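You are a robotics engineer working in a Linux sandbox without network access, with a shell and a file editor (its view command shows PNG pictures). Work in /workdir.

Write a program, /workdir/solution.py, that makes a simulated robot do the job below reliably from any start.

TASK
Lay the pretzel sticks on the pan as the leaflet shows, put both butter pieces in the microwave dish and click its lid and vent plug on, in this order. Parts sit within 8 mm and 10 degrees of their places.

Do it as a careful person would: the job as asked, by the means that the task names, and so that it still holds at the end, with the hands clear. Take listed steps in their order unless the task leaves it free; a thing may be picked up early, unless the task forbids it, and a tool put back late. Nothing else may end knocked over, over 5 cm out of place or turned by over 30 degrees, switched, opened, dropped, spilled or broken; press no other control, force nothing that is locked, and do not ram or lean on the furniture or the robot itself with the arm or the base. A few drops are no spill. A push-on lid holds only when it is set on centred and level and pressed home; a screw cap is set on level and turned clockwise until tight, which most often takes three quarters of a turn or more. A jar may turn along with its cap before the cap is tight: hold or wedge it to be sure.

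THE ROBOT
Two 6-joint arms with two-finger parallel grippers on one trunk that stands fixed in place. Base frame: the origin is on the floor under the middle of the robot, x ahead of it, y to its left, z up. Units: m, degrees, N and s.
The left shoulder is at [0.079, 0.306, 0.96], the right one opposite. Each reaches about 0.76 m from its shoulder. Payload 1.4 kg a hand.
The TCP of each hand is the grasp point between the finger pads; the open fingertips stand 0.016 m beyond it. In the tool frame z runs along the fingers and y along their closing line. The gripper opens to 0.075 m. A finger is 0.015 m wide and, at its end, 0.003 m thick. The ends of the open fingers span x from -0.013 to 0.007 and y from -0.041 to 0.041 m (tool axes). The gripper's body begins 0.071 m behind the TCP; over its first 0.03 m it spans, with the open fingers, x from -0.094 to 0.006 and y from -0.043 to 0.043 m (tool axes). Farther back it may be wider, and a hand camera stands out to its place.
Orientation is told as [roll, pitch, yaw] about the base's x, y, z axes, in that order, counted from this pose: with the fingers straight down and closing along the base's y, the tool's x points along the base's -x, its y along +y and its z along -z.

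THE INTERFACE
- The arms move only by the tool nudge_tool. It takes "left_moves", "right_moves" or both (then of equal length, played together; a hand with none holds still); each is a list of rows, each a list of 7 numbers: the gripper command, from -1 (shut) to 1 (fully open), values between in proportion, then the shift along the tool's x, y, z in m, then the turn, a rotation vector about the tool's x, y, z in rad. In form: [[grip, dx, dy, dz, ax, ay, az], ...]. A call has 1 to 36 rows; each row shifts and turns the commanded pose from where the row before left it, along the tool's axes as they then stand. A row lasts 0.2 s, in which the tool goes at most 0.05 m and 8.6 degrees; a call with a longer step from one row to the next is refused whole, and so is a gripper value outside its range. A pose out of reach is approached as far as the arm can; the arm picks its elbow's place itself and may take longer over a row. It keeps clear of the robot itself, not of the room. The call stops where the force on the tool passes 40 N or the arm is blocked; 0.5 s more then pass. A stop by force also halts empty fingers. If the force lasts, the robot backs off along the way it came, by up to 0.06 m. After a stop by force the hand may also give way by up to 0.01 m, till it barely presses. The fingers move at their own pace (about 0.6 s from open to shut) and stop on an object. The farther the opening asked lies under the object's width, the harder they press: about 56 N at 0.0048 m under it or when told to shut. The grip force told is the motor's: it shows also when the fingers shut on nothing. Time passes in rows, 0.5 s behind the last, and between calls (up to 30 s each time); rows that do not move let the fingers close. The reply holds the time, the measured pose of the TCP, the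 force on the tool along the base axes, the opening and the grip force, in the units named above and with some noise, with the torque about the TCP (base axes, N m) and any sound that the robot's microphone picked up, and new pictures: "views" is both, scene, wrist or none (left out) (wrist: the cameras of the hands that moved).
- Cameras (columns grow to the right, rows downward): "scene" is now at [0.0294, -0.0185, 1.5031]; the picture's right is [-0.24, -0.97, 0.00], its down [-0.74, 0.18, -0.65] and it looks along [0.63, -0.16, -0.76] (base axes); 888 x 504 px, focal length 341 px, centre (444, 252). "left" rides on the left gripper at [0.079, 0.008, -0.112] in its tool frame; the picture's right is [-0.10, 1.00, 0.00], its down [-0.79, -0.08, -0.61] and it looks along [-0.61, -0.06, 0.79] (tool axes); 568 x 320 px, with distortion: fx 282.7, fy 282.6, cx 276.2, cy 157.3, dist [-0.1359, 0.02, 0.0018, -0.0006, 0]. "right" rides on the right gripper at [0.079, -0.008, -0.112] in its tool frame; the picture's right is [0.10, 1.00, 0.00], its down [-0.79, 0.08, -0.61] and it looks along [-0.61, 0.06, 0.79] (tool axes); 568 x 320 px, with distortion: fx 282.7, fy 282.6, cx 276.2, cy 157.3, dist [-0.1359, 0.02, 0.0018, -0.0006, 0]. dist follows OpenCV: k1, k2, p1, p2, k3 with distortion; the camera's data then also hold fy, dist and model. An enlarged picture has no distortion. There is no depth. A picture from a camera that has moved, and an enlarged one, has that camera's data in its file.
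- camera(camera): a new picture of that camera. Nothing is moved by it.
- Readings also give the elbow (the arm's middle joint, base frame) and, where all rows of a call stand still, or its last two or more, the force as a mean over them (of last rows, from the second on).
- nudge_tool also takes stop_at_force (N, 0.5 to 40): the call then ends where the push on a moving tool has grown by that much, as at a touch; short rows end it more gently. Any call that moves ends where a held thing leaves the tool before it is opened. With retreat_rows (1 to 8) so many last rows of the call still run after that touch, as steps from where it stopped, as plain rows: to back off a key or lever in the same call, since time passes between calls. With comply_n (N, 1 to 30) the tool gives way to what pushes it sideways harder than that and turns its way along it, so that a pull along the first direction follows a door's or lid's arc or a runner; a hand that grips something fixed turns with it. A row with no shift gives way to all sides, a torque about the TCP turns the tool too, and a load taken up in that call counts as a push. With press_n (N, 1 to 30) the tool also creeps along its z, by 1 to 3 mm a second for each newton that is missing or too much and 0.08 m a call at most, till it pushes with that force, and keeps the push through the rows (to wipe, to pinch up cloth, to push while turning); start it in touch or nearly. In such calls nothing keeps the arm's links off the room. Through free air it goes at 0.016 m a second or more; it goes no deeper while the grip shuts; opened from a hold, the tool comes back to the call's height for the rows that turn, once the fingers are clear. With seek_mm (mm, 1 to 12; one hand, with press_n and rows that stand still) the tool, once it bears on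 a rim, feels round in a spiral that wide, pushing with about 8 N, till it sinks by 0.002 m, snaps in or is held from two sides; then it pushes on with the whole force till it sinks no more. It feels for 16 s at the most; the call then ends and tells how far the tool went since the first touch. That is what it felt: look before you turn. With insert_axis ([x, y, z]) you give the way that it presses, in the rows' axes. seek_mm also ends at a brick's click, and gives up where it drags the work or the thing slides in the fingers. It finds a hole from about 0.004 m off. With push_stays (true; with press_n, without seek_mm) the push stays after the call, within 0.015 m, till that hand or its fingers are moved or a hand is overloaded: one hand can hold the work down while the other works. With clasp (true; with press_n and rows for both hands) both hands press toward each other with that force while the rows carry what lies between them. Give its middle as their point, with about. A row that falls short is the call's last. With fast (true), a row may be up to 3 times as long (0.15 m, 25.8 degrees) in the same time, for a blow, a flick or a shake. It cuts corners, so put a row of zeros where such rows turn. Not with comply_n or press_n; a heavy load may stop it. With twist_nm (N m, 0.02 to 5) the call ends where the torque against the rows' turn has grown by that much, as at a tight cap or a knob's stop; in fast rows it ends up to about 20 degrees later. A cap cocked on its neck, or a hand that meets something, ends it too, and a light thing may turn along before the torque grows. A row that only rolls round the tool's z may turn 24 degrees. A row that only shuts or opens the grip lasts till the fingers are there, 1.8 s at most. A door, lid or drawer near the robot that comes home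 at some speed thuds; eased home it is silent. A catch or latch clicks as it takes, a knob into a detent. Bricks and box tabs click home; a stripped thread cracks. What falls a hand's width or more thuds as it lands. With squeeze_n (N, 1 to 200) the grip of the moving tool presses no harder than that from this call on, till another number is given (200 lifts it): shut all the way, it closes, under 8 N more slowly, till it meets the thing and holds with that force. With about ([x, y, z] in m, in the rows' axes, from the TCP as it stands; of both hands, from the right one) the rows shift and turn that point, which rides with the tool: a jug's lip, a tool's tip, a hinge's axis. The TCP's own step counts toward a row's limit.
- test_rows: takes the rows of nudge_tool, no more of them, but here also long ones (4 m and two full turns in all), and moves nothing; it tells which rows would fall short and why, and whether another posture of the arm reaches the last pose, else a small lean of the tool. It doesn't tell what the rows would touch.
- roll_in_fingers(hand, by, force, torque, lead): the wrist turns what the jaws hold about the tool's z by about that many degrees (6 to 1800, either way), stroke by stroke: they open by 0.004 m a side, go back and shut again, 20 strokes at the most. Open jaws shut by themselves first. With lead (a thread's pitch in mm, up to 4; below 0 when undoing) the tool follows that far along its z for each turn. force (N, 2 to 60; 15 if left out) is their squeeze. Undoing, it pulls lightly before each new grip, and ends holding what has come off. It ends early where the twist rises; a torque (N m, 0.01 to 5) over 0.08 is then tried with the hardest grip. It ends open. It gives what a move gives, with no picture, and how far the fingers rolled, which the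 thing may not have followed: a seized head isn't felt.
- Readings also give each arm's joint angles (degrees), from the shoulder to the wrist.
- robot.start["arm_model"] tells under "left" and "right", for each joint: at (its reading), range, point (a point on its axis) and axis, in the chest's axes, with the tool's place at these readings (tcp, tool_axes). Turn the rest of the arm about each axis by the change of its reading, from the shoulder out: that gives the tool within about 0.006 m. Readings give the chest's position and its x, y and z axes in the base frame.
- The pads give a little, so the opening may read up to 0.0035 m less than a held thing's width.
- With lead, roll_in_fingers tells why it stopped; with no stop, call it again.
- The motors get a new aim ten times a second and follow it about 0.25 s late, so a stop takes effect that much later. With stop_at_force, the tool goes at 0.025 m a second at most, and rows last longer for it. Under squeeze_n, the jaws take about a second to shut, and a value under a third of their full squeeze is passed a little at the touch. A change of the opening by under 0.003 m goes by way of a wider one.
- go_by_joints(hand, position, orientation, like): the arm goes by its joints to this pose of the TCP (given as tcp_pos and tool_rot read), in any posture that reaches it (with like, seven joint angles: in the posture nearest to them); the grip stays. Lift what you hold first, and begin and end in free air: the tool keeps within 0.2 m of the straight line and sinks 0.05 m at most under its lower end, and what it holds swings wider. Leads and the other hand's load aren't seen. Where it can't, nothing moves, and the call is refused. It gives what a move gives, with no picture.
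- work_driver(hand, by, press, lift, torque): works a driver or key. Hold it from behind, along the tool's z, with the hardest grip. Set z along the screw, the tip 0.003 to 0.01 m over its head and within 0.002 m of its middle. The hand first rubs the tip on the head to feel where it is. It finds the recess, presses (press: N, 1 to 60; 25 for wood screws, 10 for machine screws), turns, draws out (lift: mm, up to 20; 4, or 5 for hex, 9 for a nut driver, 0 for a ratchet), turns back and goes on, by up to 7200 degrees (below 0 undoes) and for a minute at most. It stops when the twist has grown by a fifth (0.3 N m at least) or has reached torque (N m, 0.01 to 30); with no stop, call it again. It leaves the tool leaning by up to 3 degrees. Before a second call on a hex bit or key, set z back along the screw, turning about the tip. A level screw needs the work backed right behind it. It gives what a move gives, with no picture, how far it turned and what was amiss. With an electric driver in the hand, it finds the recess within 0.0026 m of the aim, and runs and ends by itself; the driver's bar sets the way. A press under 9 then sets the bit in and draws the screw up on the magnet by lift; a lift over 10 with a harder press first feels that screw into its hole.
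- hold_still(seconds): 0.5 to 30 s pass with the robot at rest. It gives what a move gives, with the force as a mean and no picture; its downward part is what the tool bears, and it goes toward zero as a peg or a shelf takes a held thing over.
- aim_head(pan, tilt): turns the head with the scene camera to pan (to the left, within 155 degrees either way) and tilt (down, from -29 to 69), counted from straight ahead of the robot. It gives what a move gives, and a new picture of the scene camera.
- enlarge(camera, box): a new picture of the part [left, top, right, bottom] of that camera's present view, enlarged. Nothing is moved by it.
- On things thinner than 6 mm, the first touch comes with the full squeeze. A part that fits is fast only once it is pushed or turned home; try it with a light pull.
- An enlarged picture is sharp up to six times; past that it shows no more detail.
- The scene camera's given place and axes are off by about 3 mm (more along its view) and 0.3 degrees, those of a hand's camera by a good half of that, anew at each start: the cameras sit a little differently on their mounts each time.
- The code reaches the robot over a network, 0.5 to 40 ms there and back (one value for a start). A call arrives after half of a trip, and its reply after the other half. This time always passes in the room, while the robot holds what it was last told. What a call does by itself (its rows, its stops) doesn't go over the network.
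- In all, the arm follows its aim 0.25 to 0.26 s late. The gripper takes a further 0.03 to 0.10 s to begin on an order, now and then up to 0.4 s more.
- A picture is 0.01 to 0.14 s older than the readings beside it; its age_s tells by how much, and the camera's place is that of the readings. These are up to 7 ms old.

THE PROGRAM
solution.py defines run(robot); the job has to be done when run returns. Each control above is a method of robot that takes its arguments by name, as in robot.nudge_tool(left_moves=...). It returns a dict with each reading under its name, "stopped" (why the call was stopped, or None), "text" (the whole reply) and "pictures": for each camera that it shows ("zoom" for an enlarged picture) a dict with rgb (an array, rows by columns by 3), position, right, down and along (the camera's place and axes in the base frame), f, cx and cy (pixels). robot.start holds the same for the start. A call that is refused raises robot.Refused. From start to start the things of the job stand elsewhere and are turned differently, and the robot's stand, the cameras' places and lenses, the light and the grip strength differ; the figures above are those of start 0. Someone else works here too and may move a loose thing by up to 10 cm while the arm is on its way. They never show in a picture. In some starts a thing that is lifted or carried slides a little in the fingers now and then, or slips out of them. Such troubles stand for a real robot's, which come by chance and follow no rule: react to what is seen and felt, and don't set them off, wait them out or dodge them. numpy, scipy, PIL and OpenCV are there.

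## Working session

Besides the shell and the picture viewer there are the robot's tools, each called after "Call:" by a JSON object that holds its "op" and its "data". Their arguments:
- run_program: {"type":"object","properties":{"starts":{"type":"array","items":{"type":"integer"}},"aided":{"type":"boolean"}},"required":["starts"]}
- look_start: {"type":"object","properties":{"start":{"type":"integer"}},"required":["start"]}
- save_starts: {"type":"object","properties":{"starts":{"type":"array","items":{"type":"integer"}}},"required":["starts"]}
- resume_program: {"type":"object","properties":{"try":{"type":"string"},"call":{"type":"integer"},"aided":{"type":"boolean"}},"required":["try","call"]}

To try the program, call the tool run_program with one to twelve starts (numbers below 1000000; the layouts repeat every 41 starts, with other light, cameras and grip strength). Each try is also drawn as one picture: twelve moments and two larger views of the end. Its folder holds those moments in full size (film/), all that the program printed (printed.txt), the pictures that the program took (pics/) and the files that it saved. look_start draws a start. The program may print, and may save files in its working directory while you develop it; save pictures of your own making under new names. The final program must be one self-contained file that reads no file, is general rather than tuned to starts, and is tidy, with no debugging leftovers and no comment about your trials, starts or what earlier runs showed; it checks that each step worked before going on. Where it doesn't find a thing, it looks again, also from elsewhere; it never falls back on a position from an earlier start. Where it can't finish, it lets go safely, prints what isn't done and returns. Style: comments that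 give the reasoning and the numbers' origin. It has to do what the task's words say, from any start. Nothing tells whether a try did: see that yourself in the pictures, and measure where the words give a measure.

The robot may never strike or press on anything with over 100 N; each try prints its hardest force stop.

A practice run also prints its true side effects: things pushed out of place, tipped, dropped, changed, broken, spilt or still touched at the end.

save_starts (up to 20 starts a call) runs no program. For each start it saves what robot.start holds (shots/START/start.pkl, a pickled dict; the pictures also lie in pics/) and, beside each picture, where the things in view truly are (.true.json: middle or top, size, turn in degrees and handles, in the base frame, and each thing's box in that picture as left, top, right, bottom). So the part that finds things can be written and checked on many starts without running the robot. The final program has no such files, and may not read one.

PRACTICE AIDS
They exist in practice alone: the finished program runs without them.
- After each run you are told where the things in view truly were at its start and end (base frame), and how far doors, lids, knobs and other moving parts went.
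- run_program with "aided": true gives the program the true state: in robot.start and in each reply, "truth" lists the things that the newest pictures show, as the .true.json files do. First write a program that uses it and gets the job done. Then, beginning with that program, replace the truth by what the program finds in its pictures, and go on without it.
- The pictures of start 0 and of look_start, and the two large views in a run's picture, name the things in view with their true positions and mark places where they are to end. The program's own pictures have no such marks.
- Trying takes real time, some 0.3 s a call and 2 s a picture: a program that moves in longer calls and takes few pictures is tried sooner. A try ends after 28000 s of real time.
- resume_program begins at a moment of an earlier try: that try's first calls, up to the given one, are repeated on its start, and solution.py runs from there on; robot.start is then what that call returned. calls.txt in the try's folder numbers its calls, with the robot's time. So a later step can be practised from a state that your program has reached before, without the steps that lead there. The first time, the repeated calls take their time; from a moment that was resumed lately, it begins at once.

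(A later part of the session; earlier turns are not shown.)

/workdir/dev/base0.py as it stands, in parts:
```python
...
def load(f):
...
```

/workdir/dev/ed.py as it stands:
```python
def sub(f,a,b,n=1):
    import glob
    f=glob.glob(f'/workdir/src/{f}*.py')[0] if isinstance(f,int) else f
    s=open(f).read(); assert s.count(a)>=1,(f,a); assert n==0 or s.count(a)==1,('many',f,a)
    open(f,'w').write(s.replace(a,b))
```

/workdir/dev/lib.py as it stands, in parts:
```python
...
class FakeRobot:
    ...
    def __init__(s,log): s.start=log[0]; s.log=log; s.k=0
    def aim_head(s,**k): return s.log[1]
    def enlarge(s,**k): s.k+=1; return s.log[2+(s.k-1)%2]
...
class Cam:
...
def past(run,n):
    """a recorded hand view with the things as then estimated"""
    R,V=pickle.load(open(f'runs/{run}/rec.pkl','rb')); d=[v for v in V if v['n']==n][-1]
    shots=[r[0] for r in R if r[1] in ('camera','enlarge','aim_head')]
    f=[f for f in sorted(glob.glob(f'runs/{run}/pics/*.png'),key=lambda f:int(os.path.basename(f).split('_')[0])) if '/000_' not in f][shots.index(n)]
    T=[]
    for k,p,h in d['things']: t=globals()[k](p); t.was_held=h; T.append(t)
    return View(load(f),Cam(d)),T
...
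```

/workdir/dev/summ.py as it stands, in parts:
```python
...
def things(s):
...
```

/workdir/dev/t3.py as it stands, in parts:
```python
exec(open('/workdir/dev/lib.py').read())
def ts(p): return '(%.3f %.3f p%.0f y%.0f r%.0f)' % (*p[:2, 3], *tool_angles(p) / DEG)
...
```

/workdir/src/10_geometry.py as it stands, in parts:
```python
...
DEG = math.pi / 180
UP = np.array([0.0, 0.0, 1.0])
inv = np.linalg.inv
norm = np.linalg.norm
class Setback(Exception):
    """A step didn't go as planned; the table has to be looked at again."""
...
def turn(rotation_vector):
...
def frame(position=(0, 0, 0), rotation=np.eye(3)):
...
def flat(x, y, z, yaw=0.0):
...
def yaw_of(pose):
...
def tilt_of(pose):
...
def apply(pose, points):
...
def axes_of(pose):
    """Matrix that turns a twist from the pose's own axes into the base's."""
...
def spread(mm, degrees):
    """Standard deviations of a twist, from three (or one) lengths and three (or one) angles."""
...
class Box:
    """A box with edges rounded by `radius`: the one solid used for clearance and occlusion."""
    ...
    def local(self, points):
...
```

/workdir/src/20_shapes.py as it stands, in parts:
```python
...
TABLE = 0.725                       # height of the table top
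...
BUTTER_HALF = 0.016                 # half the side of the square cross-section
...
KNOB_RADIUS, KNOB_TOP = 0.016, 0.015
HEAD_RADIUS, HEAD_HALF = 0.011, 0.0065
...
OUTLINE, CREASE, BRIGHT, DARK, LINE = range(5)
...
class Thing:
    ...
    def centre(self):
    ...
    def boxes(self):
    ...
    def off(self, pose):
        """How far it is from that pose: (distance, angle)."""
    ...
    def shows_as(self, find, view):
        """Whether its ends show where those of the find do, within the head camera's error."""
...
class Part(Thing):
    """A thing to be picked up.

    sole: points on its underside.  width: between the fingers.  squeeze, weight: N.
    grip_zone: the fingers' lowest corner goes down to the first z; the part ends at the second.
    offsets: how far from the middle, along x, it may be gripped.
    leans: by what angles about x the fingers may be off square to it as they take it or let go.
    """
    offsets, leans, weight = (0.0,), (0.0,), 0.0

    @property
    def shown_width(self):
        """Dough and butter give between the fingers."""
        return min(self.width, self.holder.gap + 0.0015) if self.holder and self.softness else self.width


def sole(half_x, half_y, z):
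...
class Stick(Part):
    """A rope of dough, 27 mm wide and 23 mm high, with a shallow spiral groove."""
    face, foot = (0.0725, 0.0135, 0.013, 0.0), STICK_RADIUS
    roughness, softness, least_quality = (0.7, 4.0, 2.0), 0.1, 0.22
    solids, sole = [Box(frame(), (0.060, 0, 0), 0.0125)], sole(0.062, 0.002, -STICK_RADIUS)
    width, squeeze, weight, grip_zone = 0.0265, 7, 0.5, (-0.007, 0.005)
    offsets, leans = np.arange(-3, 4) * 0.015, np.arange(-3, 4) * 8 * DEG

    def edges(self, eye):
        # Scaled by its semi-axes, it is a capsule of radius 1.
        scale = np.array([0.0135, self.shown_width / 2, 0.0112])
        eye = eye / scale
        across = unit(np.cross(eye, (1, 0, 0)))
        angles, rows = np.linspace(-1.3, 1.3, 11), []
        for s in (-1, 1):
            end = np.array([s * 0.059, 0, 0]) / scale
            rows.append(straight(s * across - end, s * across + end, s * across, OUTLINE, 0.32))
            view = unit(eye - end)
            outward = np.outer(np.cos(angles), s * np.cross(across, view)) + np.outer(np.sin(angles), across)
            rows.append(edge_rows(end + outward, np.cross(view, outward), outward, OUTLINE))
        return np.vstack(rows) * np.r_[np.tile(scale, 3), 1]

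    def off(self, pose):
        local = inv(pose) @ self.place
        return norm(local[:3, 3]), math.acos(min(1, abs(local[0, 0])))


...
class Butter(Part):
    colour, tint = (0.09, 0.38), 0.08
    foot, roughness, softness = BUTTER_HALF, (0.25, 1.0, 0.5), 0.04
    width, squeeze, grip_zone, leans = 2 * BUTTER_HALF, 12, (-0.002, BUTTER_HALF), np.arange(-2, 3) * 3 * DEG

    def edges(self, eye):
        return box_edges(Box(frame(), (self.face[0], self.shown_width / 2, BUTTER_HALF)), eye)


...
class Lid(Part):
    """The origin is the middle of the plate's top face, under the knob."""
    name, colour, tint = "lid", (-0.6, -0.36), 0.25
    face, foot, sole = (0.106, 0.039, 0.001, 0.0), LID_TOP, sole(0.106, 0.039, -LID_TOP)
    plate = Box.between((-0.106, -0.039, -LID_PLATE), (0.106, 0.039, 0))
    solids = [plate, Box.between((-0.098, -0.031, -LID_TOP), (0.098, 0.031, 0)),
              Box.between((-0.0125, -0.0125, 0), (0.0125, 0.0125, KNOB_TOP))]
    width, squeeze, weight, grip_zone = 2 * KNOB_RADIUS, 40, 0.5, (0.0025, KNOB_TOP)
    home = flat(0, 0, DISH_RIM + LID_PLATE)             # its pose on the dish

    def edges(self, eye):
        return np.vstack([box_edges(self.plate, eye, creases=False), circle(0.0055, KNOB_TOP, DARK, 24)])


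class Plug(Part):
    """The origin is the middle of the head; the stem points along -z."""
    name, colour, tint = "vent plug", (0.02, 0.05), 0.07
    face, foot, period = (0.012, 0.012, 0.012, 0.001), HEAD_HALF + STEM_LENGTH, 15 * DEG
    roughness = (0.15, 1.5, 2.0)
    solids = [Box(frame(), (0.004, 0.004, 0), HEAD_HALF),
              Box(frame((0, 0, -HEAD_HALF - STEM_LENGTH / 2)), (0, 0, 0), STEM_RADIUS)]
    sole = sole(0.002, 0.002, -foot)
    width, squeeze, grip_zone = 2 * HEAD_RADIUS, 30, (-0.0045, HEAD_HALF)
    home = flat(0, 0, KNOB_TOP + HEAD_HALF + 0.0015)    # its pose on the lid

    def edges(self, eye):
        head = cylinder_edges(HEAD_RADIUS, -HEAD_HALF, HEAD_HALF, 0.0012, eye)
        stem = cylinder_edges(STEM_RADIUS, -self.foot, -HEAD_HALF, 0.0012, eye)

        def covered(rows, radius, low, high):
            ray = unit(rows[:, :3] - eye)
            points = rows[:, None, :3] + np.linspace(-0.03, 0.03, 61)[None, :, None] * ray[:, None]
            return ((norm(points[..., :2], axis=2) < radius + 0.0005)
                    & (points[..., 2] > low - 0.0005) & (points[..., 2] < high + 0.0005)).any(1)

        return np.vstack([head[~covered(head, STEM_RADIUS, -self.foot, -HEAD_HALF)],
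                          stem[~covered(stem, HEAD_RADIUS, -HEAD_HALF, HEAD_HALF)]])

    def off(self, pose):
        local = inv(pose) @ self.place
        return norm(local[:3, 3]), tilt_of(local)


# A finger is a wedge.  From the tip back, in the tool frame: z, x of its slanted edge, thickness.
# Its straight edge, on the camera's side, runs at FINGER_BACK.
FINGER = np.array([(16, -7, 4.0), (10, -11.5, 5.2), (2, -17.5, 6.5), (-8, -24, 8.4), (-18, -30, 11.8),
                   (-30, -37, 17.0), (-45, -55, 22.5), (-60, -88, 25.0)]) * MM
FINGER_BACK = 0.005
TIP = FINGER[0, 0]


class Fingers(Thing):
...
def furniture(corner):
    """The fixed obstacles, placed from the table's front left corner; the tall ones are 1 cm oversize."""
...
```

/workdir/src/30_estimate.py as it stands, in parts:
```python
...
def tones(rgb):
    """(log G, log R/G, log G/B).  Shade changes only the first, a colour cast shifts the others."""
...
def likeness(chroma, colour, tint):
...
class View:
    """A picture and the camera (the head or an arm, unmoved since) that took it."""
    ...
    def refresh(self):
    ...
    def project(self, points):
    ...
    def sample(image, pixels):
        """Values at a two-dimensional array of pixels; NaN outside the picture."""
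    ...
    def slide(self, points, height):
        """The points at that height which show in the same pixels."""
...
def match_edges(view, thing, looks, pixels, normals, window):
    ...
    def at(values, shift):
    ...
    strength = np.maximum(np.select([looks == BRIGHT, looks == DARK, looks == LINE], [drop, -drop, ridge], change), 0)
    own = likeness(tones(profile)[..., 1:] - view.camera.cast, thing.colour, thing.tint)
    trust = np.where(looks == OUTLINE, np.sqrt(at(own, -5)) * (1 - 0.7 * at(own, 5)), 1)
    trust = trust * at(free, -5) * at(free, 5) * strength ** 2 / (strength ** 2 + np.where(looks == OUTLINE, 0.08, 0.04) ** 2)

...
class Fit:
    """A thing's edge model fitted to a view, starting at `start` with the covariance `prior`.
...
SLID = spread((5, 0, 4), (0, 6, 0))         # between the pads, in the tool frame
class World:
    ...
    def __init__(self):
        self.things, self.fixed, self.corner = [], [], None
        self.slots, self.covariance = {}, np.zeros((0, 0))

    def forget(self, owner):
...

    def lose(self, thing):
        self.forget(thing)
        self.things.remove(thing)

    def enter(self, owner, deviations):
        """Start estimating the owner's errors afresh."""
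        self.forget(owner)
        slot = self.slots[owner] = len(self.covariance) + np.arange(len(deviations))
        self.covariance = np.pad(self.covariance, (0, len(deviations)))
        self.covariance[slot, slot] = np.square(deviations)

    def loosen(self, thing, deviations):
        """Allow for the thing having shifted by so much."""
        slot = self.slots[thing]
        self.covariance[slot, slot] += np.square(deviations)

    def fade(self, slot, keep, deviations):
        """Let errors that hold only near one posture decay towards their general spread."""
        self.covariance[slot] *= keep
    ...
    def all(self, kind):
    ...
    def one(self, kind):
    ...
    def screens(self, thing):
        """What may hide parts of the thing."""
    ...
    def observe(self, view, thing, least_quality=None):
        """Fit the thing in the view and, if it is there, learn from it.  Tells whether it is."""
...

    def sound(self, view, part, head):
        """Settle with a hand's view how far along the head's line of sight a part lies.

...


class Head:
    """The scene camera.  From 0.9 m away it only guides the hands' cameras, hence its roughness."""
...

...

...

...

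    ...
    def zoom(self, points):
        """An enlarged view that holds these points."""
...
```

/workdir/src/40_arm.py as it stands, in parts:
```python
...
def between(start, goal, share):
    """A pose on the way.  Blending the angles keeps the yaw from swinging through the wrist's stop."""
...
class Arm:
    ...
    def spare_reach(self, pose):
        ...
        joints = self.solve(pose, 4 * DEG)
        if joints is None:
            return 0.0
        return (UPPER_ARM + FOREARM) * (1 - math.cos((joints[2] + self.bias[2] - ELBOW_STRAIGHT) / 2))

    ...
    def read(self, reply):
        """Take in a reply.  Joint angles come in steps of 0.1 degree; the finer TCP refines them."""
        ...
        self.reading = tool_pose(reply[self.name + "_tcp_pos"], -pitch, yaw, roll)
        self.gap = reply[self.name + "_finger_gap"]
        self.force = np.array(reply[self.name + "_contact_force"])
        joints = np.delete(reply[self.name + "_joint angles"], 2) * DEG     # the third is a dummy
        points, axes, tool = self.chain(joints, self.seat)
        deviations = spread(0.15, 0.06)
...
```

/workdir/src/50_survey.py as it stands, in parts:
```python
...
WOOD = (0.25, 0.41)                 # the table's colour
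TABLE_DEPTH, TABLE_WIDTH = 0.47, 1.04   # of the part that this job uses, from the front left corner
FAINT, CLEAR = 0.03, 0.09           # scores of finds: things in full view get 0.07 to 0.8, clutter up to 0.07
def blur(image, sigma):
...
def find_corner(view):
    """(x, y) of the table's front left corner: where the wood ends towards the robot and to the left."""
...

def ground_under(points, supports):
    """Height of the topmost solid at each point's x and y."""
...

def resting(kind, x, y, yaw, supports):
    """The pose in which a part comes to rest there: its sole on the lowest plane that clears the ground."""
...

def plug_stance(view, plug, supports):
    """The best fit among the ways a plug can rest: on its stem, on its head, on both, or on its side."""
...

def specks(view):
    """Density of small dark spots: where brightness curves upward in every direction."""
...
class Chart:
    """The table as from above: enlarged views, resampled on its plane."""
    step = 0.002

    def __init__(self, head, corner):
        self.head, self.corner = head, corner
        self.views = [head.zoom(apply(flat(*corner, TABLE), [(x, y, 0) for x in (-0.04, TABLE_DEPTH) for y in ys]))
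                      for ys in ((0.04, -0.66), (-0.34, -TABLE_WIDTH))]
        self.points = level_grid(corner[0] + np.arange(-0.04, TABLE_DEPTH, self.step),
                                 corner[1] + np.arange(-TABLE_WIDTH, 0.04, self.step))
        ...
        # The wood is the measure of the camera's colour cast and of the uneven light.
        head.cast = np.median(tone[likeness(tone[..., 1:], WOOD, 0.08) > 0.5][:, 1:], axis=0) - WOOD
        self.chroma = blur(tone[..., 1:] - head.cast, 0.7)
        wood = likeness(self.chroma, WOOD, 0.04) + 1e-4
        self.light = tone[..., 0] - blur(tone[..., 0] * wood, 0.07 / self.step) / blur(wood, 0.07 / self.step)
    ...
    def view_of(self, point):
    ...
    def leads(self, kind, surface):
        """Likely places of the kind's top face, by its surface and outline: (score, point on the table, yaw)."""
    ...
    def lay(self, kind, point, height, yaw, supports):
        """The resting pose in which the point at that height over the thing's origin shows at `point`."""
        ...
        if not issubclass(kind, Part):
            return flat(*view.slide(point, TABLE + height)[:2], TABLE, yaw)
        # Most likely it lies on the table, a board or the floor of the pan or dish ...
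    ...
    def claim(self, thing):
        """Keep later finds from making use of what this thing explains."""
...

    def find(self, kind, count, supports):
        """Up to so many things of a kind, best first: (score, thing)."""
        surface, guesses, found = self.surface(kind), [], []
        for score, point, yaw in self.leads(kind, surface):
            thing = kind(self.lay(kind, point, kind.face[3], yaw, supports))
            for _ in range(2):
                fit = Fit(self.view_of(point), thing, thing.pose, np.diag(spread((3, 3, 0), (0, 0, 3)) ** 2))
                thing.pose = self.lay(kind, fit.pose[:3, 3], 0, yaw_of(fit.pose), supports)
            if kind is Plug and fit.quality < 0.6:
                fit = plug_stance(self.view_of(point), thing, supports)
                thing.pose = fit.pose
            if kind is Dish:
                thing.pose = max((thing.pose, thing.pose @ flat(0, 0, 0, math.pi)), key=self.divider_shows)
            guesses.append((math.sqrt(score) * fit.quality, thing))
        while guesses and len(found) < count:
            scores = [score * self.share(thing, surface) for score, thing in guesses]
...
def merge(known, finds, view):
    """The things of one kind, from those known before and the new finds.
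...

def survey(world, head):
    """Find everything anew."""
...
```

```bash
cd /workdir && grep -h -B1 "SETBACK.*not where" runs/013_start{73,55,71,44}/log.txt -A1 | grep look | cut -c1-150; cat > /tmp/c.py <<'E'
exec(open('/workdir/dev/lib.py').read())
import collections
S=collections.defaultdict(list)
for run in ('013_start55','013_start71','013_start73','013_start44','012_start6','012_start3'):
    R,V=pickle.load(open(f'runs/{run}/rec.pkl','rb'))
    shots=[r[0] for r in R if r[1] in ('camera','enlarge','aim_head')]
    F=[f for f in sorted(glob.glob(f'runs/{run}/pics/*.png'),key=lambda f:int(os.path.basename(f).split('_')[0])) if '/000_' not in f]
    for d in V:
        v=View(load(F[shots.index(d['n'])]),Cam(d))
        for k,p,h in d['things']:
            K=globals()[k]
            if issubclass(K,Part) and norm(p[:3,3]-d['tool'][:3,3])<.1:
                px=v.project(apply(p,sole(max(K.face[0]-.012,.002),.003,K.face[3])))[None]; ok=v.sample(v.free,px)>.5
                if ok.sum()>3: c=v.sample(v.rgb,px)[ok]; S[run,k,h].append(np.r_[np.median(tones(c)[:,1:],0)-d['cast']-K.colour,np.median(c[:,1])])
for k in sorted(S,key=lambda k:k[1]): print(*k,len(S[k]),np.median(S[k],0).round(2),np.std(S[k],0).round(2))
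E
python3 /tmp/c.py
```

```text
   look 33 d [-0.4 -2.  -1.2 -0.3  0.2 -0. ] | Pan 43/0.91/3.3, DB 67/0.84/1.2, SS 26/0.44/1.6, RS 55/0.28/1.1, RS 38/0.40/0.8, xSS 76/0.09/7.0 
   look 38 d [ 0.9 -0.   1.   0.1 -0.1 -0.1] | Pan 62/0.92/1.7, DB 42/0.83/1.1, RS 48/0.23/0.6, xSS 76/0.19/1.7 
   look 43 d [ 0.  -1.   0.4 -0.1 -0.  -0.1] | Pan 67/0.86/2.2, DB 35/0.83/1.2, RS 43/0.28/0.4, xSS 76/0.19/1.6 
   look 48 d [-0.  -0.2  0.2 -0.   0.  -0.1] | Pan 62/0.92/0.6, DB 43/0.81/0.5, RS 48/0.23/0.6, xSS 76/0.19/1.6 
   look 53 d [ 0.3 -0.6 -0.1 -0.1 -0.  -0.1] | Pan 61/0.91/1.1, DB 43/0.82/0.6, RS 49/0.25/0.9, xSS 76/0.19/1.5 
   look 60 d [ 0.7  1.7  0.6  0.2 -0.1  0.1] | DB 60/0.84/3.0, SS 60/0.46/2.5, SS 44/0.39/0.4, xSS 76/0.12/3.2 
   look 278 d [ 0.5 -0.8  0.3 -0.1  0.1 -0.1] | Pan 23/0.89/0.7, Lid 77/0.89/1.7, Dish 44/0.98/1.4, ~BB 66/0.61/5.3, xWB 48/0.28/0.7, HB 51/0.59/2.1 |
   look 392 d [-1.3 -0.8 -1.1  0.   0.2 -0.1] | Pan 22/0.91/2.0, Lid 101/0.91/2.4, Dish 43/0.97/1.5, BB 52/0.72/2.6, xWB 53/0.27/1.4, HB 81/0.58/0.9, 
   look 63 d [ 0.1 -0.1 -0.9  0.   0.  -0.1] | Pan 181/0.83/1.0, Lid 93/0.76/0.7, Dish 20/0.93/0.2, DB 29/0.93/1.0, SS 64/0.62/1.0, xSS 39/0.16/4.0 | 
013_start71 HalfButter False 5 [ -0.01  -0.04 209.35] [ 0.01  0.04 11.78]
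013_start71 HalfButter True 3 [ -0.    -0.03 162.74] [0.01 0.04 3.59]
012_start6 HalfButter False 10 [ -0.3   -0.42 135.47] [ 0.3   0.34 56.52]
012_start6 HalfButter True 3 [  0.01  -0.   137.99] [ 0.02  0.08 18.4 ]
012_start3 HalfButter False 6 [  0.01   0.01 159.75] [ 0.    0.01 20.62]
012_start6 Lid False 8 [ 0.09  0.01 91.2 ] [0.01 0.01 5.37]
012_start6 Lid True 5 [ 0.13  0.02 80.56] [0.   0.   3.84]
013_start44 Plug False 1 [  0.01  -0.01 215.52] [0. 0. 0.]
012_start6 Plug False 6 [  0.    -0.01 192.25] [ 0.    0.01 19.19]
012_start6 Plug True 5 [-0.   -0.01 74.77] [ 0.    0.01 23.14]
012_start3 Plug False 1 [  0.01  -0.01 169.24] [0. 0. 0.]
013_start55 RyeStick False 22 [  0.01   0.01 100.9 ] [ 0.01  0.01 14.77]
013_start55 RyeStick True 12 [ 0.01  0.   84.28] [0.01 0.01 7.42]
013_start71 RyeStick False 34 [  0.01   0.01 100.66] [ 0.01  0.01 17.11]
013_start71 RyeStick True 12 [ 0.   -0.01 84.79] [0.01 0.01 8.75]
013_start55 SaltedStick False 44 [ -0.01  -0.01 161.38] [ 0.01  0.01 26.24]
013_start55 SaltedStick True 12 [  0.    -0.   131.77] [0.01 0.01 7.1 ]
013_start71 SaltedStick False 80 [ -0.     0.   149.78] [ 0.01  0.02 33.35]
013_start71 SaltedStick True 27 [  0.01   0.   121.57] [ 0.01  0.01 17.54]
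013_start44 SaltedStick False 10 [ -0.    -0.01 185.15] [ 0.03  0.07 31.32]
013_start44 SaltedStick True 7 [ -0.    -0.   165.47] [ 0.    0.01 15.32]
013_start55 WholeButter False 2 [ -0.01  -0.03 193.35] [0.   0.02 8.24]
013_start55 WholeButter True 2 [ -0.02  -0.09 160.92] [0.01 0.01 3.33]
013_start71 WholeButter False 5 [ -0.01  -0.04 205.09] [ 0.    0.02 15.79]
013_start71 WholeButter True 4 [ -0.05  -0.24 199.96] [ 0.02  0.12 23.08]
012_start6 WholeButter False 17 [ -0.02  -0.15 156.12] [ 0.3   0.35 43.  ]
012_start6 WholeButter True 6 [ -0.01  -0.11 126.89] [ 0.02  0.12 24.21]
012_start3 WholeButter False 3 [  0.    -0.07 198.72] [ 0.    0.02 17.59]
012_start3 WholeButter True 3 [  0.     0.01 147.72] [0.   0.   3.51]
```

```bash
cd /workdir && python3 dev/mont.py /tmp/m.jpg 2 640 runs/013_start73/v{038,060}.jpg runs/013_start71/v392.jpg runs/013_start44/v063.jpg
```

```text
[ WARN:0@0.019] global loadsave.cpp:275 findDecoder imread_('runs/013_start73/v060.jpg'): can't open/read file: check file path/integrity
Traceback (most recent call last):
  File "/workdir/dev/mont.py", line 14, in <module>
    mont(sys.argv[4:],sys.argv[1],int(sys.argv[2]),int(sys.argv[3]))
    ~~~~^^^^^^^^^^^^^^^^^^^^^^^^^^^^^^^^^^^^^^^^^^^^^^^^^^^^^^^^^^^^
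  File "/workdir/dev/mont.py", line 6, in mont
    im=cv2.resize(im,(w,int(round(im.shape[0]*w/im.shape[1]))),interpolation=cv2.INTER_AREA if w<im.shape[1] else cv2.INTER_CUBIC)
                                  ^^^^^^^^
AttributeError: 'NoneType' object has no attribute 'shape'
```

View /tmp/m.jpg

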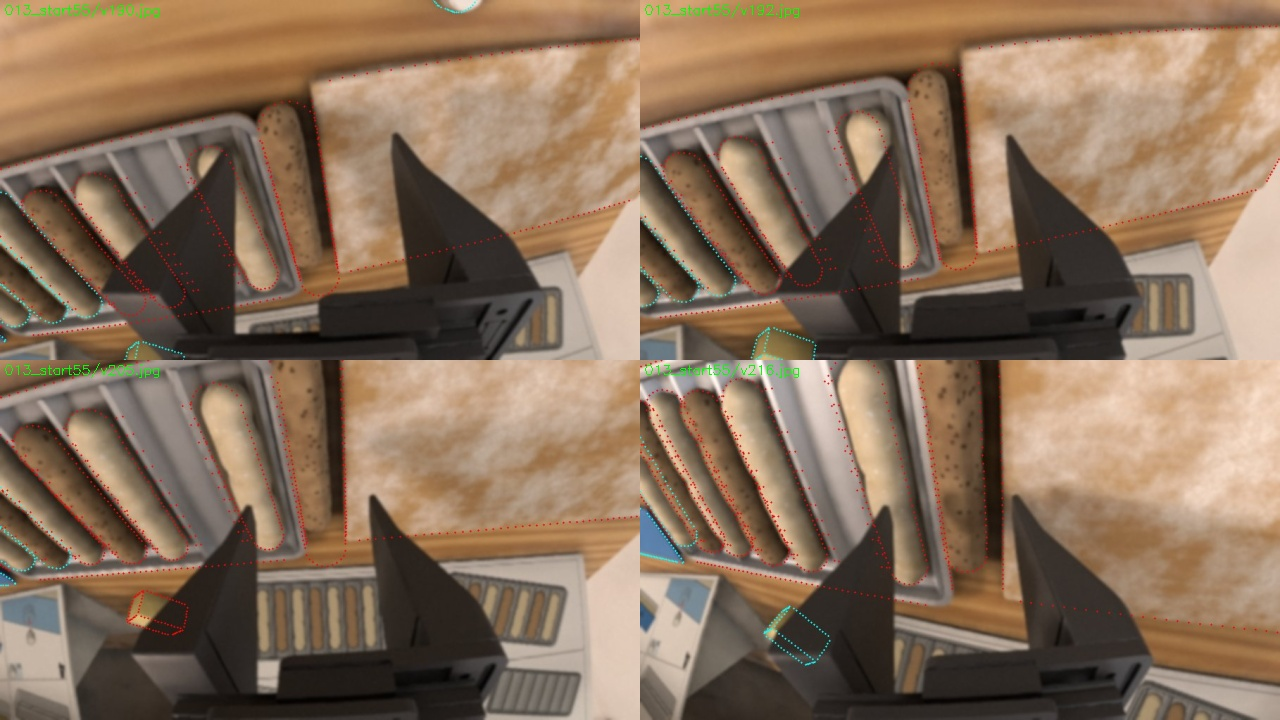

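```bash
cd /workdir && python3 dev/mont.py /tmp/m2.jpg 2 600 runs/013_start73/v038.jpg runs/013_start55/v060.jpg runs/013_start71/v392.jpg runs/013_start44/v063.jpg
```

```text
(no output)
```

View /tmp/m2.jpg

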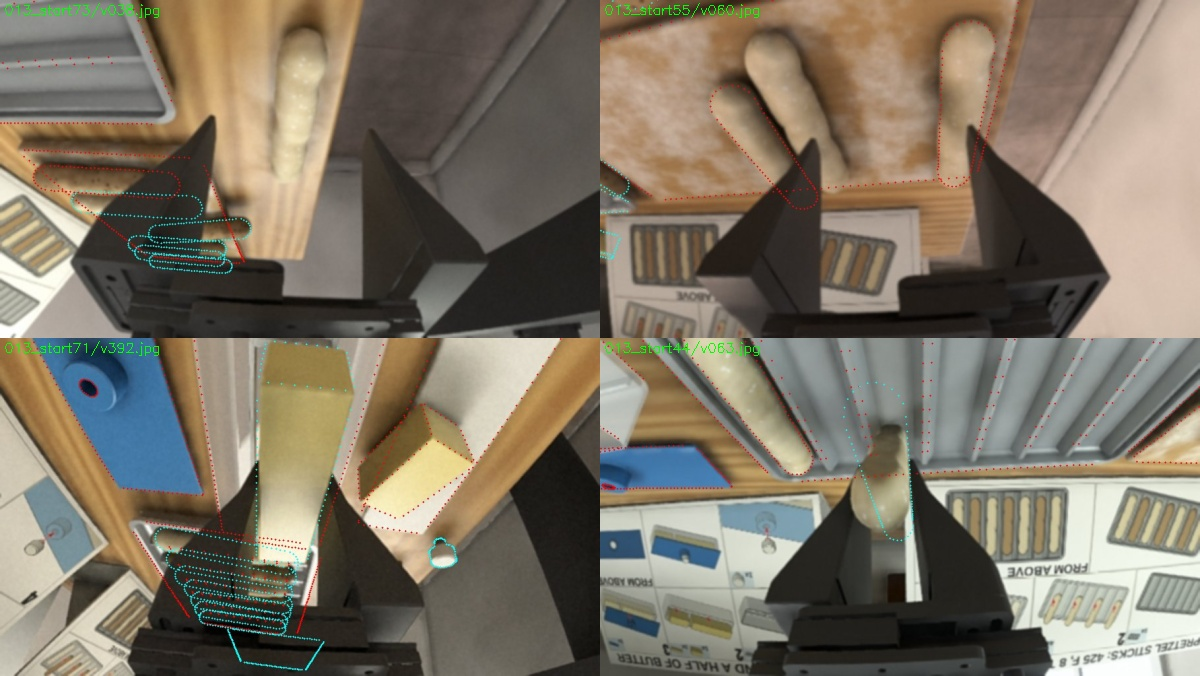

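```bash
cd /workdir && cp -r src /tmp/src_before_014 && cat > /tmp/e1.py <<'E'
exec(open('/workdir/dev/ed.py').read())
# ---- shapes
sub(20,'''    sole: points on its underside.  width: between the fingers.  squeeze, weight: N.
    grip_zone: the fingers' lowest corner goes down to the first z; the part ends at the second.
    offsets: how far from the middle, along x, it may be gripped.
    leans: by what angles about x the fingers may be off square to it as they take it or let go.
    """
    offsets, leans, weight = (0.0,), (0.0,), 0.0
''','''    sole: points on its underside.  width: between the fingers.  weight: N.
    pinch, squeeze: the opening asked of the fingers and the limit on their force.
    grip_zone: the fingers' lowest corner goes down to the first z; the part ends at the second.
    pitches: of the hand; pitching it outward adds reach, until the camera meets the table at 40 degrees.
    offsets: how far from the middle, along x, it may be gripped.
    aspects: turns of the part after which it can be gripped alike, though it doesn't serve alike.
    leans: by what angles about x the fingers may be off square to it as they take it or let go.
    swings: by what angles it may pivot between the pads.
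    """
    pitches, offsets, aspects = np.arange(-30, 41, 5) * DEG, (0.0,), ((0, 0, 0),)
    leans, swings, weight = (0.0,), (0.0,), 0.0
''')
sub(20,'''        return min(self.width, self.holder.gap + 0.0015) if self.holder and self.softness else self.width
''','''        return min(self.width, self.holder.gap + 0.0025) if self.holder and self.softness else self.width

    @property
    def pivot(self):
        """Where on its x axis the pads hold it."""
        return apply(inv(self.pose), PAD)[0]

    def swung(self, angle):
        """Its pose in the tool frame after pivoting by that angle."""
        point = frame(apply(self.pose, (self.pivot, 0, sum(self.grip_zone) / 2)))
        return point @ frame(rotation=turn((0, angle, 0))) @ inv(point) @ self.pose

    @property
    def hang(self):
        """How far its end may sink if it pivots: little if it is balanced, else nearly by its length."""
        angle = min(max(self.swings), np.interp(abs(self.pivot), (0.004, 0.015), (20 * DEG, 60 * DEG)))
        return (self.face[0] + abs(self.pivot)) * math.sin(angle)
''')
sub(20,'''    roughness, softness, least_quality = (0.7, 4.0, 2.0), 0.1, 0.22
''','''    roughness, softness, least_quality = (0.7, 4.0, 2.0), 0.1, 0.19
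''')
sub(20,'''    width, squeeze, weight, grip_zone = 0.0265, 7, 0.5, (-0.007, 0.005)
    offsets, leans = np.arange(-3, 4) * 0.015, np.arange(-3, 4) * 8 * DEG
''','''    # The dough springs back from 21 mm (7 N) and is ruined at 19 mm.  The limit on the force is
    # passed at the touch, so it is the opening that keeps it safe.
    width, pinch, squeeze, weight, grip_zone = 0.0265, 0.0204, 7.9, 0.5, (-0.007, 0.007)
    offsets, leans, swings = np.arange(-3, 4) * 0.015, np.arange(-3, 4) * 8 * DEG, np.arange(-7, 8) * 12 * DEG
''')
sub(20,'''    foot, roughness, softness = BUTTER_HALF, (0.25, 1.0, 0.5), 0.04
    width, squeeze, grip_zone, leans = 2 * BUTTER_HALF, 12, (-0.002, BUTTER_HALF), np.arange(-2, 3) * 3 * DEG
''','''    foot, roughness, softness, least_quality = BUTTER_HALF, (0.25, 1.0, 0.5), 0.04, 0.22
    width, pinch, squeeze, grip_zone = 2 * BUTTER_HALF, 0.0275, 13, (-0.002, BUTTER_HALF)     # it dents at 16 N
    leans, swings = np.arange(-2, 3) * 3 * DEG, np.arange(-3, 4) * 10 * DEG
''')
sub(20,'''    width, squeeze, weight, grip_zone = 2 * KNOB_RADIUS, 40, 0.5, (0.0025, KNOB_TOP)
''','''    width, pinch, squeeze, weight, grip_zone = 2 * KNOB_RADIUS, 0.024, 40, 0.5, (0.0025, KNOB_TOP)
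    aspects = np.outer(np.arange(6, 18) * 15 * DEG, UP)     # the knob is round; best along the lid
''')
sub(20,'''class Plug(Part):''','''class ClosedDish(Thing):
    """The dish once its lid has clicked on: the two move as one, and it is the lid that shows."""
    name, colour, tint, face, edges, foot = "closed dish", Lid.colour, Lid.tint, Lid.face, Lid.edges, Lid.home[2, 3]
    solids = Lid.solids + [Box.between((-0.103, -0.036, -foot), (0.103, 0.036, 0))]


class Plug(Part):''')
sub(20,'''    width, squeeze, grip_zone = 2 * HEAD_RADIUS, 30, (-0.0045, HEAD_HALF)
''','''    width, pinch, squeeze, grip_zone = 2 * HEAD_RADIUS, 0.015, 30, (-0.0045, HEAD_HALF)
    # One that has fallen over is stood up by pitching the hand between taking and leaving it.
    pitches, aspects = np.arange(-45, 66, 5) * DEG, ((0, 0, 0), (math.pi, 0, 0))
''')
sub(20,'''        return norm(local[:3, 3]), tilt_of(local)


# A finger''','''        return norm(local[:3, 3]), tilt_of(local)

    def stances(self, view, ground):
        """The poses in which it could show where it does: on its stem, on its head, on both, or on its side."""
        return [flat(*view.slide(self.centre, ground + height), yaw) @ frame(rotation=turn((0, tilt * DEG, 0)))
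                for tilt, height, turns in ((0, self.foot, 1), (180, HEAD_HALF, 1), (64, 0.0125, 8), (90, HEAD_RADIUS, 8))
                for yaw in np.arange(turns) * 2 * math.pi / turns]


# A finger''')
sub(20,'''TIP = FINGER[0, 0]
''','''TIP = FINGER[0, 0]
PAD = (-0.003, 0, 0.009)            # the middle of the part of a pad that does the holding
''')
# ---- estimate
sub(30,'''    own = likeness(tones(profile)[..., 1:] - view.camera.cast, thing.colour, thing.tint)
    trust = np.where(looks == OUTLINE, np.sqrt(at(own, -5)) * (1 - 0.7 * at(own, 5)), 1)
''','''    chroma = tones(profile)[..., 1:] - view.camera.cast
    own = likeness(chroma, thing.colour, thing.tint)
    glaring = 0.6 * likeness(chroma, np.multiply(thing.colour, 0.55), thing.tint) * (profile[..., 1] > 160)
    trust = np.where(looks == OUTLINE, np.sqrt(at(np.maximum(own, glaring), -5)) * (1 - 0.7 * at(own, 5)), 1)
''')
sub(30,'''        self.things, self.fixed, self.corner = [], [], None
''','''        # What to look for, in this order: each find may rest on those before it.
        self.kinds = [Pan, DoughBoard, Dish, ButterBoard, Lid, WholeButter, HalfButter, SaltedStick, RyeStick, Plug]
        self.things, self.fixed, self.corner = [], [], None
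        self.lost = []          # things that turned out not to be where they were thought to be
        self.mishaps = []       # poses of the tool at which a grip or a shove came to nothing
''')
sub(30,'''    def lose(self, thing):
        self.forget(thing)
        self.things.remove(thing)
''','''    def lose(self, thing):
        self.forget(thing)
        self.things.remove(thing)
        self.lost.append(thing)

    def fasten(self, part):
        """The lid or the plug has clicked home, so it is no longer a thing of its own."""
        merged = (Dish, Butter, Lid) if isinstance(part, Lid) else Plug
        self.kinds = [kind for kind in self.kinds if not issubclass(kind, merged)]
        for thing in self.all(merged):
            self.lose(thing)
        if isinstance(part, Lid):
            self.kinds.insert(0, ClosedDish)
            self.things.append(ClosedDish(flat(*part.centre[:2], TABLE + ClosedDish.foot, yaw_of(part.pose))))
            self.enter(self.things[-1], spread((3, 3, 0.3), (0.2, 0.2, 2)))
        else:
            self.one(ClosedDish).solids = ClosedDish.solids + [solid.at(Plug.home) for solid in Plug.solids]
''')
s=open('/workdir/src/30_estimate.py').read()
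a=s.index('    def sound(self'); b=s.index('class Head:')
s=s[:a]+'''    def other_poses(self, part, head):
        """Where else the part may be.

        A held one may have swung.  Of a lying one, the head camera can't tell whether it is up on
        something or on the table behind that, and of the plug hardly which way up it is.
        """
        if part.holder:
            return [part.holder.pose @ part.swung(angle) for angle in part.swings if angle]
        supports = self.fixed[1:2] + [box for other in self.things if other is not part for box in other.boxes()]
        if isinstance(part, Plug):
            sight = head.wide.slide(part.centre, TABLE + np.arange(0.005, 0.08, 0.005)[:, None])
            return [pose for ground in {TABLE, *ground_under(sight, supports)} for pose in part.stances(head.wide, ground)]
        poses = [flat(*head.wide.slide(part.centre, TABLE + part.foot + height), yaw_of(part.pose))
                 for height in np.arange(0, 0.055, 0.007)]
        return [pose for pose in poses
                if pose[2, 3] - part.foot < ground_under(apply(pose, part.sole), supports).max() + 0.004]

    def reconsider(self, view, part, head):
        """Move the estimate to one of those other poses if it fits the view clearly better."""
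        view.refresh()
        rivals = [other for other in self.all(type(part)) if other is not part]
        prior = np.diag(spread((3, 3, 2), (2, 2, 15) if isinstance(part, Plug) else (4, 4, 3)) ** 2)
        if part.holder:
            slack = axes_of(part.holder.pose) * np.hypot(SLID / 2, spread(0.7, 1))
            prior = slack @ slack.T
        fits = [Fit(view, part, start, prior, self.screens(part)) for start in [part.place] + self.other_poses(part, head)]
        best = max((fit for fit in fits if fit is fits[0] or all(rival.off(fit.pose)[0] > 0.02 for rival in rivals)),
                   key=lambda fit: fit.quality * min(fit.seen, 35) * (1.25 if fit is fits[0] else 1))
        if best is not fits[0] and best.quality > part.least_quality + 0.08:
            part.pose = inv(part.holder.pose) @ best.pose if part.holder else best.pose
            self.enter(part, np.hypot(SLID / 2, spread(0.7, 1)) if part.holder else spread(3, 3))


'''+s[b:]
open('/workdir/src/30_estimate.py','w').write(s)
# ---- arm
sub(40,'''        self.gap = reply[self.name + "_finger_gap"]
''','''        self.gap = reply[self.name + "_finger_gap"]
        # The fingers are never told to shut all the way, so they press only on a thing.
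        self.presses = reply[self.name + "_gripper_force"] > 1
''')
sub(40,'''            if joints is None:
                raise Setback(f"the {self.name} arm can't reach that far")
''','''            if joints is None and number == len(poses):
                raise Setback(f"the {self.name} arm can't reach that far")
            if joints is None:
                continue
''')
# ---- survey
s=open('/workdir/src/50_survey.py').read()
a=s.index('def ground_under'); b=s.index('def resting')
g=s[a:b]; s=s[:a]+s[b:]
a=s.index('def plug_stance'); b=s.index('def specks'); s=s[:a]+s[b:]
a=s.index('def resting'); b=s.index('def specks'); g+=s[a:b]; s=s[:a]+s[b:]
open('/workdir/src/50_survey.py','w').write(s)
open('/workdir/src/20_shapes.py','a').write('\n\n'+g.rstrip()+'\n')
sub(50,'''    """The table as from above: enlarged views, resampled on its plane."""
    step = 0.002

    def __init__(self, head, corner):
        self.head, self.corner = head, corner
        self.views = [head.zoom(apply(flat(*corner, TABLE), [(x, y, 0) for x in (-0.04, TABLE_DEPTH) for y in ys]))
                      for ys in ((0.04, -0.66), (-0.34, -TABLE_WIDTH))]
''','''    """The table as from above: a view of its left half and one of its right, resampled on its plane."""
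    step = 0.002

    def __init__(self, views, corner):
        self.views, self.corner = views, corner
''')
sub(50,'''        head.cast = np.median(tone[likeness(tone[..., 1:], WOOD, 0.08) > 0.5][:, 1:], axis=0) - WOOD
        self.chroma = blur(tone[..., 1:] - head.cast, 0.7)
''','''        camera = views[0].camera
        if isinstance(camera, Head):
            camera.cast = np.median(tone[likeness(tone[..., 1:], WOOD, 0.08) > 0.5][:, 1:], axis=0) - WOOD
        self.chroma = blur(tone[..., 1:] - camera.cast, 0.7)
''')
sub(50,'''            return flat(*view.slide(point, TABLE + height)[:2], TABLE, yaw)''','''            return flat(*view.slide(point, TABLE + kind.foot + height)[:2], TABLE + kind.foot, yaw)''')
sub(50,'''    def find(self, kind, count, supports):
        """Up to so many things of a kind, best first: (score, thing)."""
        surface, guesses, found = self.surface(kind), [], []
        for score, point, yaw in self.leads(kind, surface):
            thing = kind(self.lay(kind, point, kind.face[3], yaw, supports))
            for _ in range(2):
                fit = Fit(self.view_of(point), thing, thing.pose, np.diag(spread((3, 3, 0), (0, 0, 3)) ** 2))
                thing.pose = self.lay(kind, fit.pose[:3, 3], 0, yaw_of(fit.pose), supports)
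            if kind is Plug and fit.quality < 0.6:
                fit = plug_stance(self.view_of(point), thing, supports)
                thing.pose = fit.pose
            if kind is Dish:
                thing.pose = max((thing.pose, thing.pose @ flat(0, 0, 0, math.pi)), key=self.divider_shows)
            guesses.append((math.sqrt(score) * fit.quality, thing))
''','''    def find(self, kind, count, supports, lost=()):
        """Up to so many things of a kind, best first: (score, thing)."""
        surface, guesses, found = self.surface(kind), [], []
        for score, point, yaw in self.leads(kind, surface):
            thing, view = kind(self.lay(kind, point, kind.face[3], yaw, supports)), self.view_of(point)
            for _ in range(2):
                fit = Fit(view, thing, thing.pose, np.diag(spread((3, 3, 0), (0, 0, 3)) ** 2))
                thing.pose = self.lay(kind, fit.pose[:3, 3], 0, yaw_of(fit.pose), supports)
            if kind is Plug and fit.quality < 0.6:
                fits = [Fit(view, thing, pose, np.diag(spread((2, 2, 0), (0, 0, 15)) ** 2))
                        for pose in thing.stances(view, ground_under(thing.centre[None], supports)[0])]
                fits[0].quality *= 1.15     # from above, standing and upturned look alike; standing is likelier
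                fit = max(fits, key=lambda fit: fit.quality)
                thing.pose = fit.pose
            if kind is Dish:
                thing.pose = max((thing.pose, thing.pose @ flat(0, 0, 0, math.pi)), key=self.divider_shows)
            # If a hand has looked for it here in vain, it is either clutter or hard to make out.
            doubts = sum(isinstance(old, kind) and old.shows_as(thing, view) for old in lost)
            thing.least_quality *= 0.75 ** doubts
            guesses.append((math.sqrt(score) * fit.quality * 0.6 ** doubts, thing))
''')
s=open('/workdir/src/50_survey.py').read()
a=s.index('def survey(')
s=s[:a]+'''def supports_among(things, world):
    return world.fixed[1:2] + [box for thing in things if not isinstance(thing, (Stick, Butter)) for box in thing.boxes()]


def admit(world, thing, view):
    """Start estimating a new find.  Its height and tilt are sure, unless it lies at the edge of something."""
    supports = [box for other in world.things if other is not thing for box in other.boxes()]
    around = apply(thing.pose, sole(thing.face[0], thing.face[1] - 0.005, 0))
    unsure = isinstance(thing, Part) and np.ptp(ground_under(around, supports)) > 0
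    world.enter(thing, spread((8, 8, 2), (3, 3, 5)) if unsure else spread((8, 8, 0.3), (0.2, 0.2, 5)))
    world.observe(view, thing, 0.1)


def survey(world, head):
    """Find everything anew."""
    head.wide.refresh()
    world.corner = find_corner(head.wide)
    chart = Chart([head.zoom(apply(flat(*world.corner, TABLE), [(x, y, 0) for x in (-0.04, TABLE_DEPTH) for y in ys]))
                   for ys in ((0.04, -0.66), (-0.34, -TABLE_WIDTH))], world.corner)
    world.fixed = furniture(world.corner) + chart.leaflets
    dishes = [thing for thing in world.lost + world.things if isinstance(thing, Dish)]
    held, found = [thing for thing in world.things if thing.holder], []
    for kind in world.kinds:
        known = [thing for thing in world.all(kind) if thing not in held]
        count = kind.count - sum(isinstance(thing, kind) for thing in held)
        if count:
            found += merge(known, chart.find(kind, count, supports_among(found, world), world.lost), head.wide)[:count]
    for thing in world.things:
        if thing not in found + held:
            world.forget(thing)
    world.things = found + held
    for thing in found:
        if thing not in world.slots:
            # By now butter may hide the divider, but a dish that was shifted hasn't been turned round.
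            if isinstance(thing, Dish) and dishes and thing.pose[:3, 0] @ dishes[0].pose[:3, 0] < 0:
                thing.pose = thing.pose @ flat(0, 0, 0, math.pi)
            admit(world, thing, chart.view_of(thing.centre))


def spot_missing(world, view, kind):
    """Look in a hand's view for one more thing of a kind.  Tells whether there is one."""
    chart = Chart([view, view], world.corner)
    for thing in world.things:
        chart.claim(thing)
    for score, thing in chart.find(kind, 1, supports_among(world.things, world)):
        if score > CLEAR:
            world.things.append(thing)
            admit(world, thing, view)
            return True
    return False
'''
open('/workdir/src/50_survey.py','w').write(s)
E
python3 /tmp/e1.py
```

```text
(no output)
```

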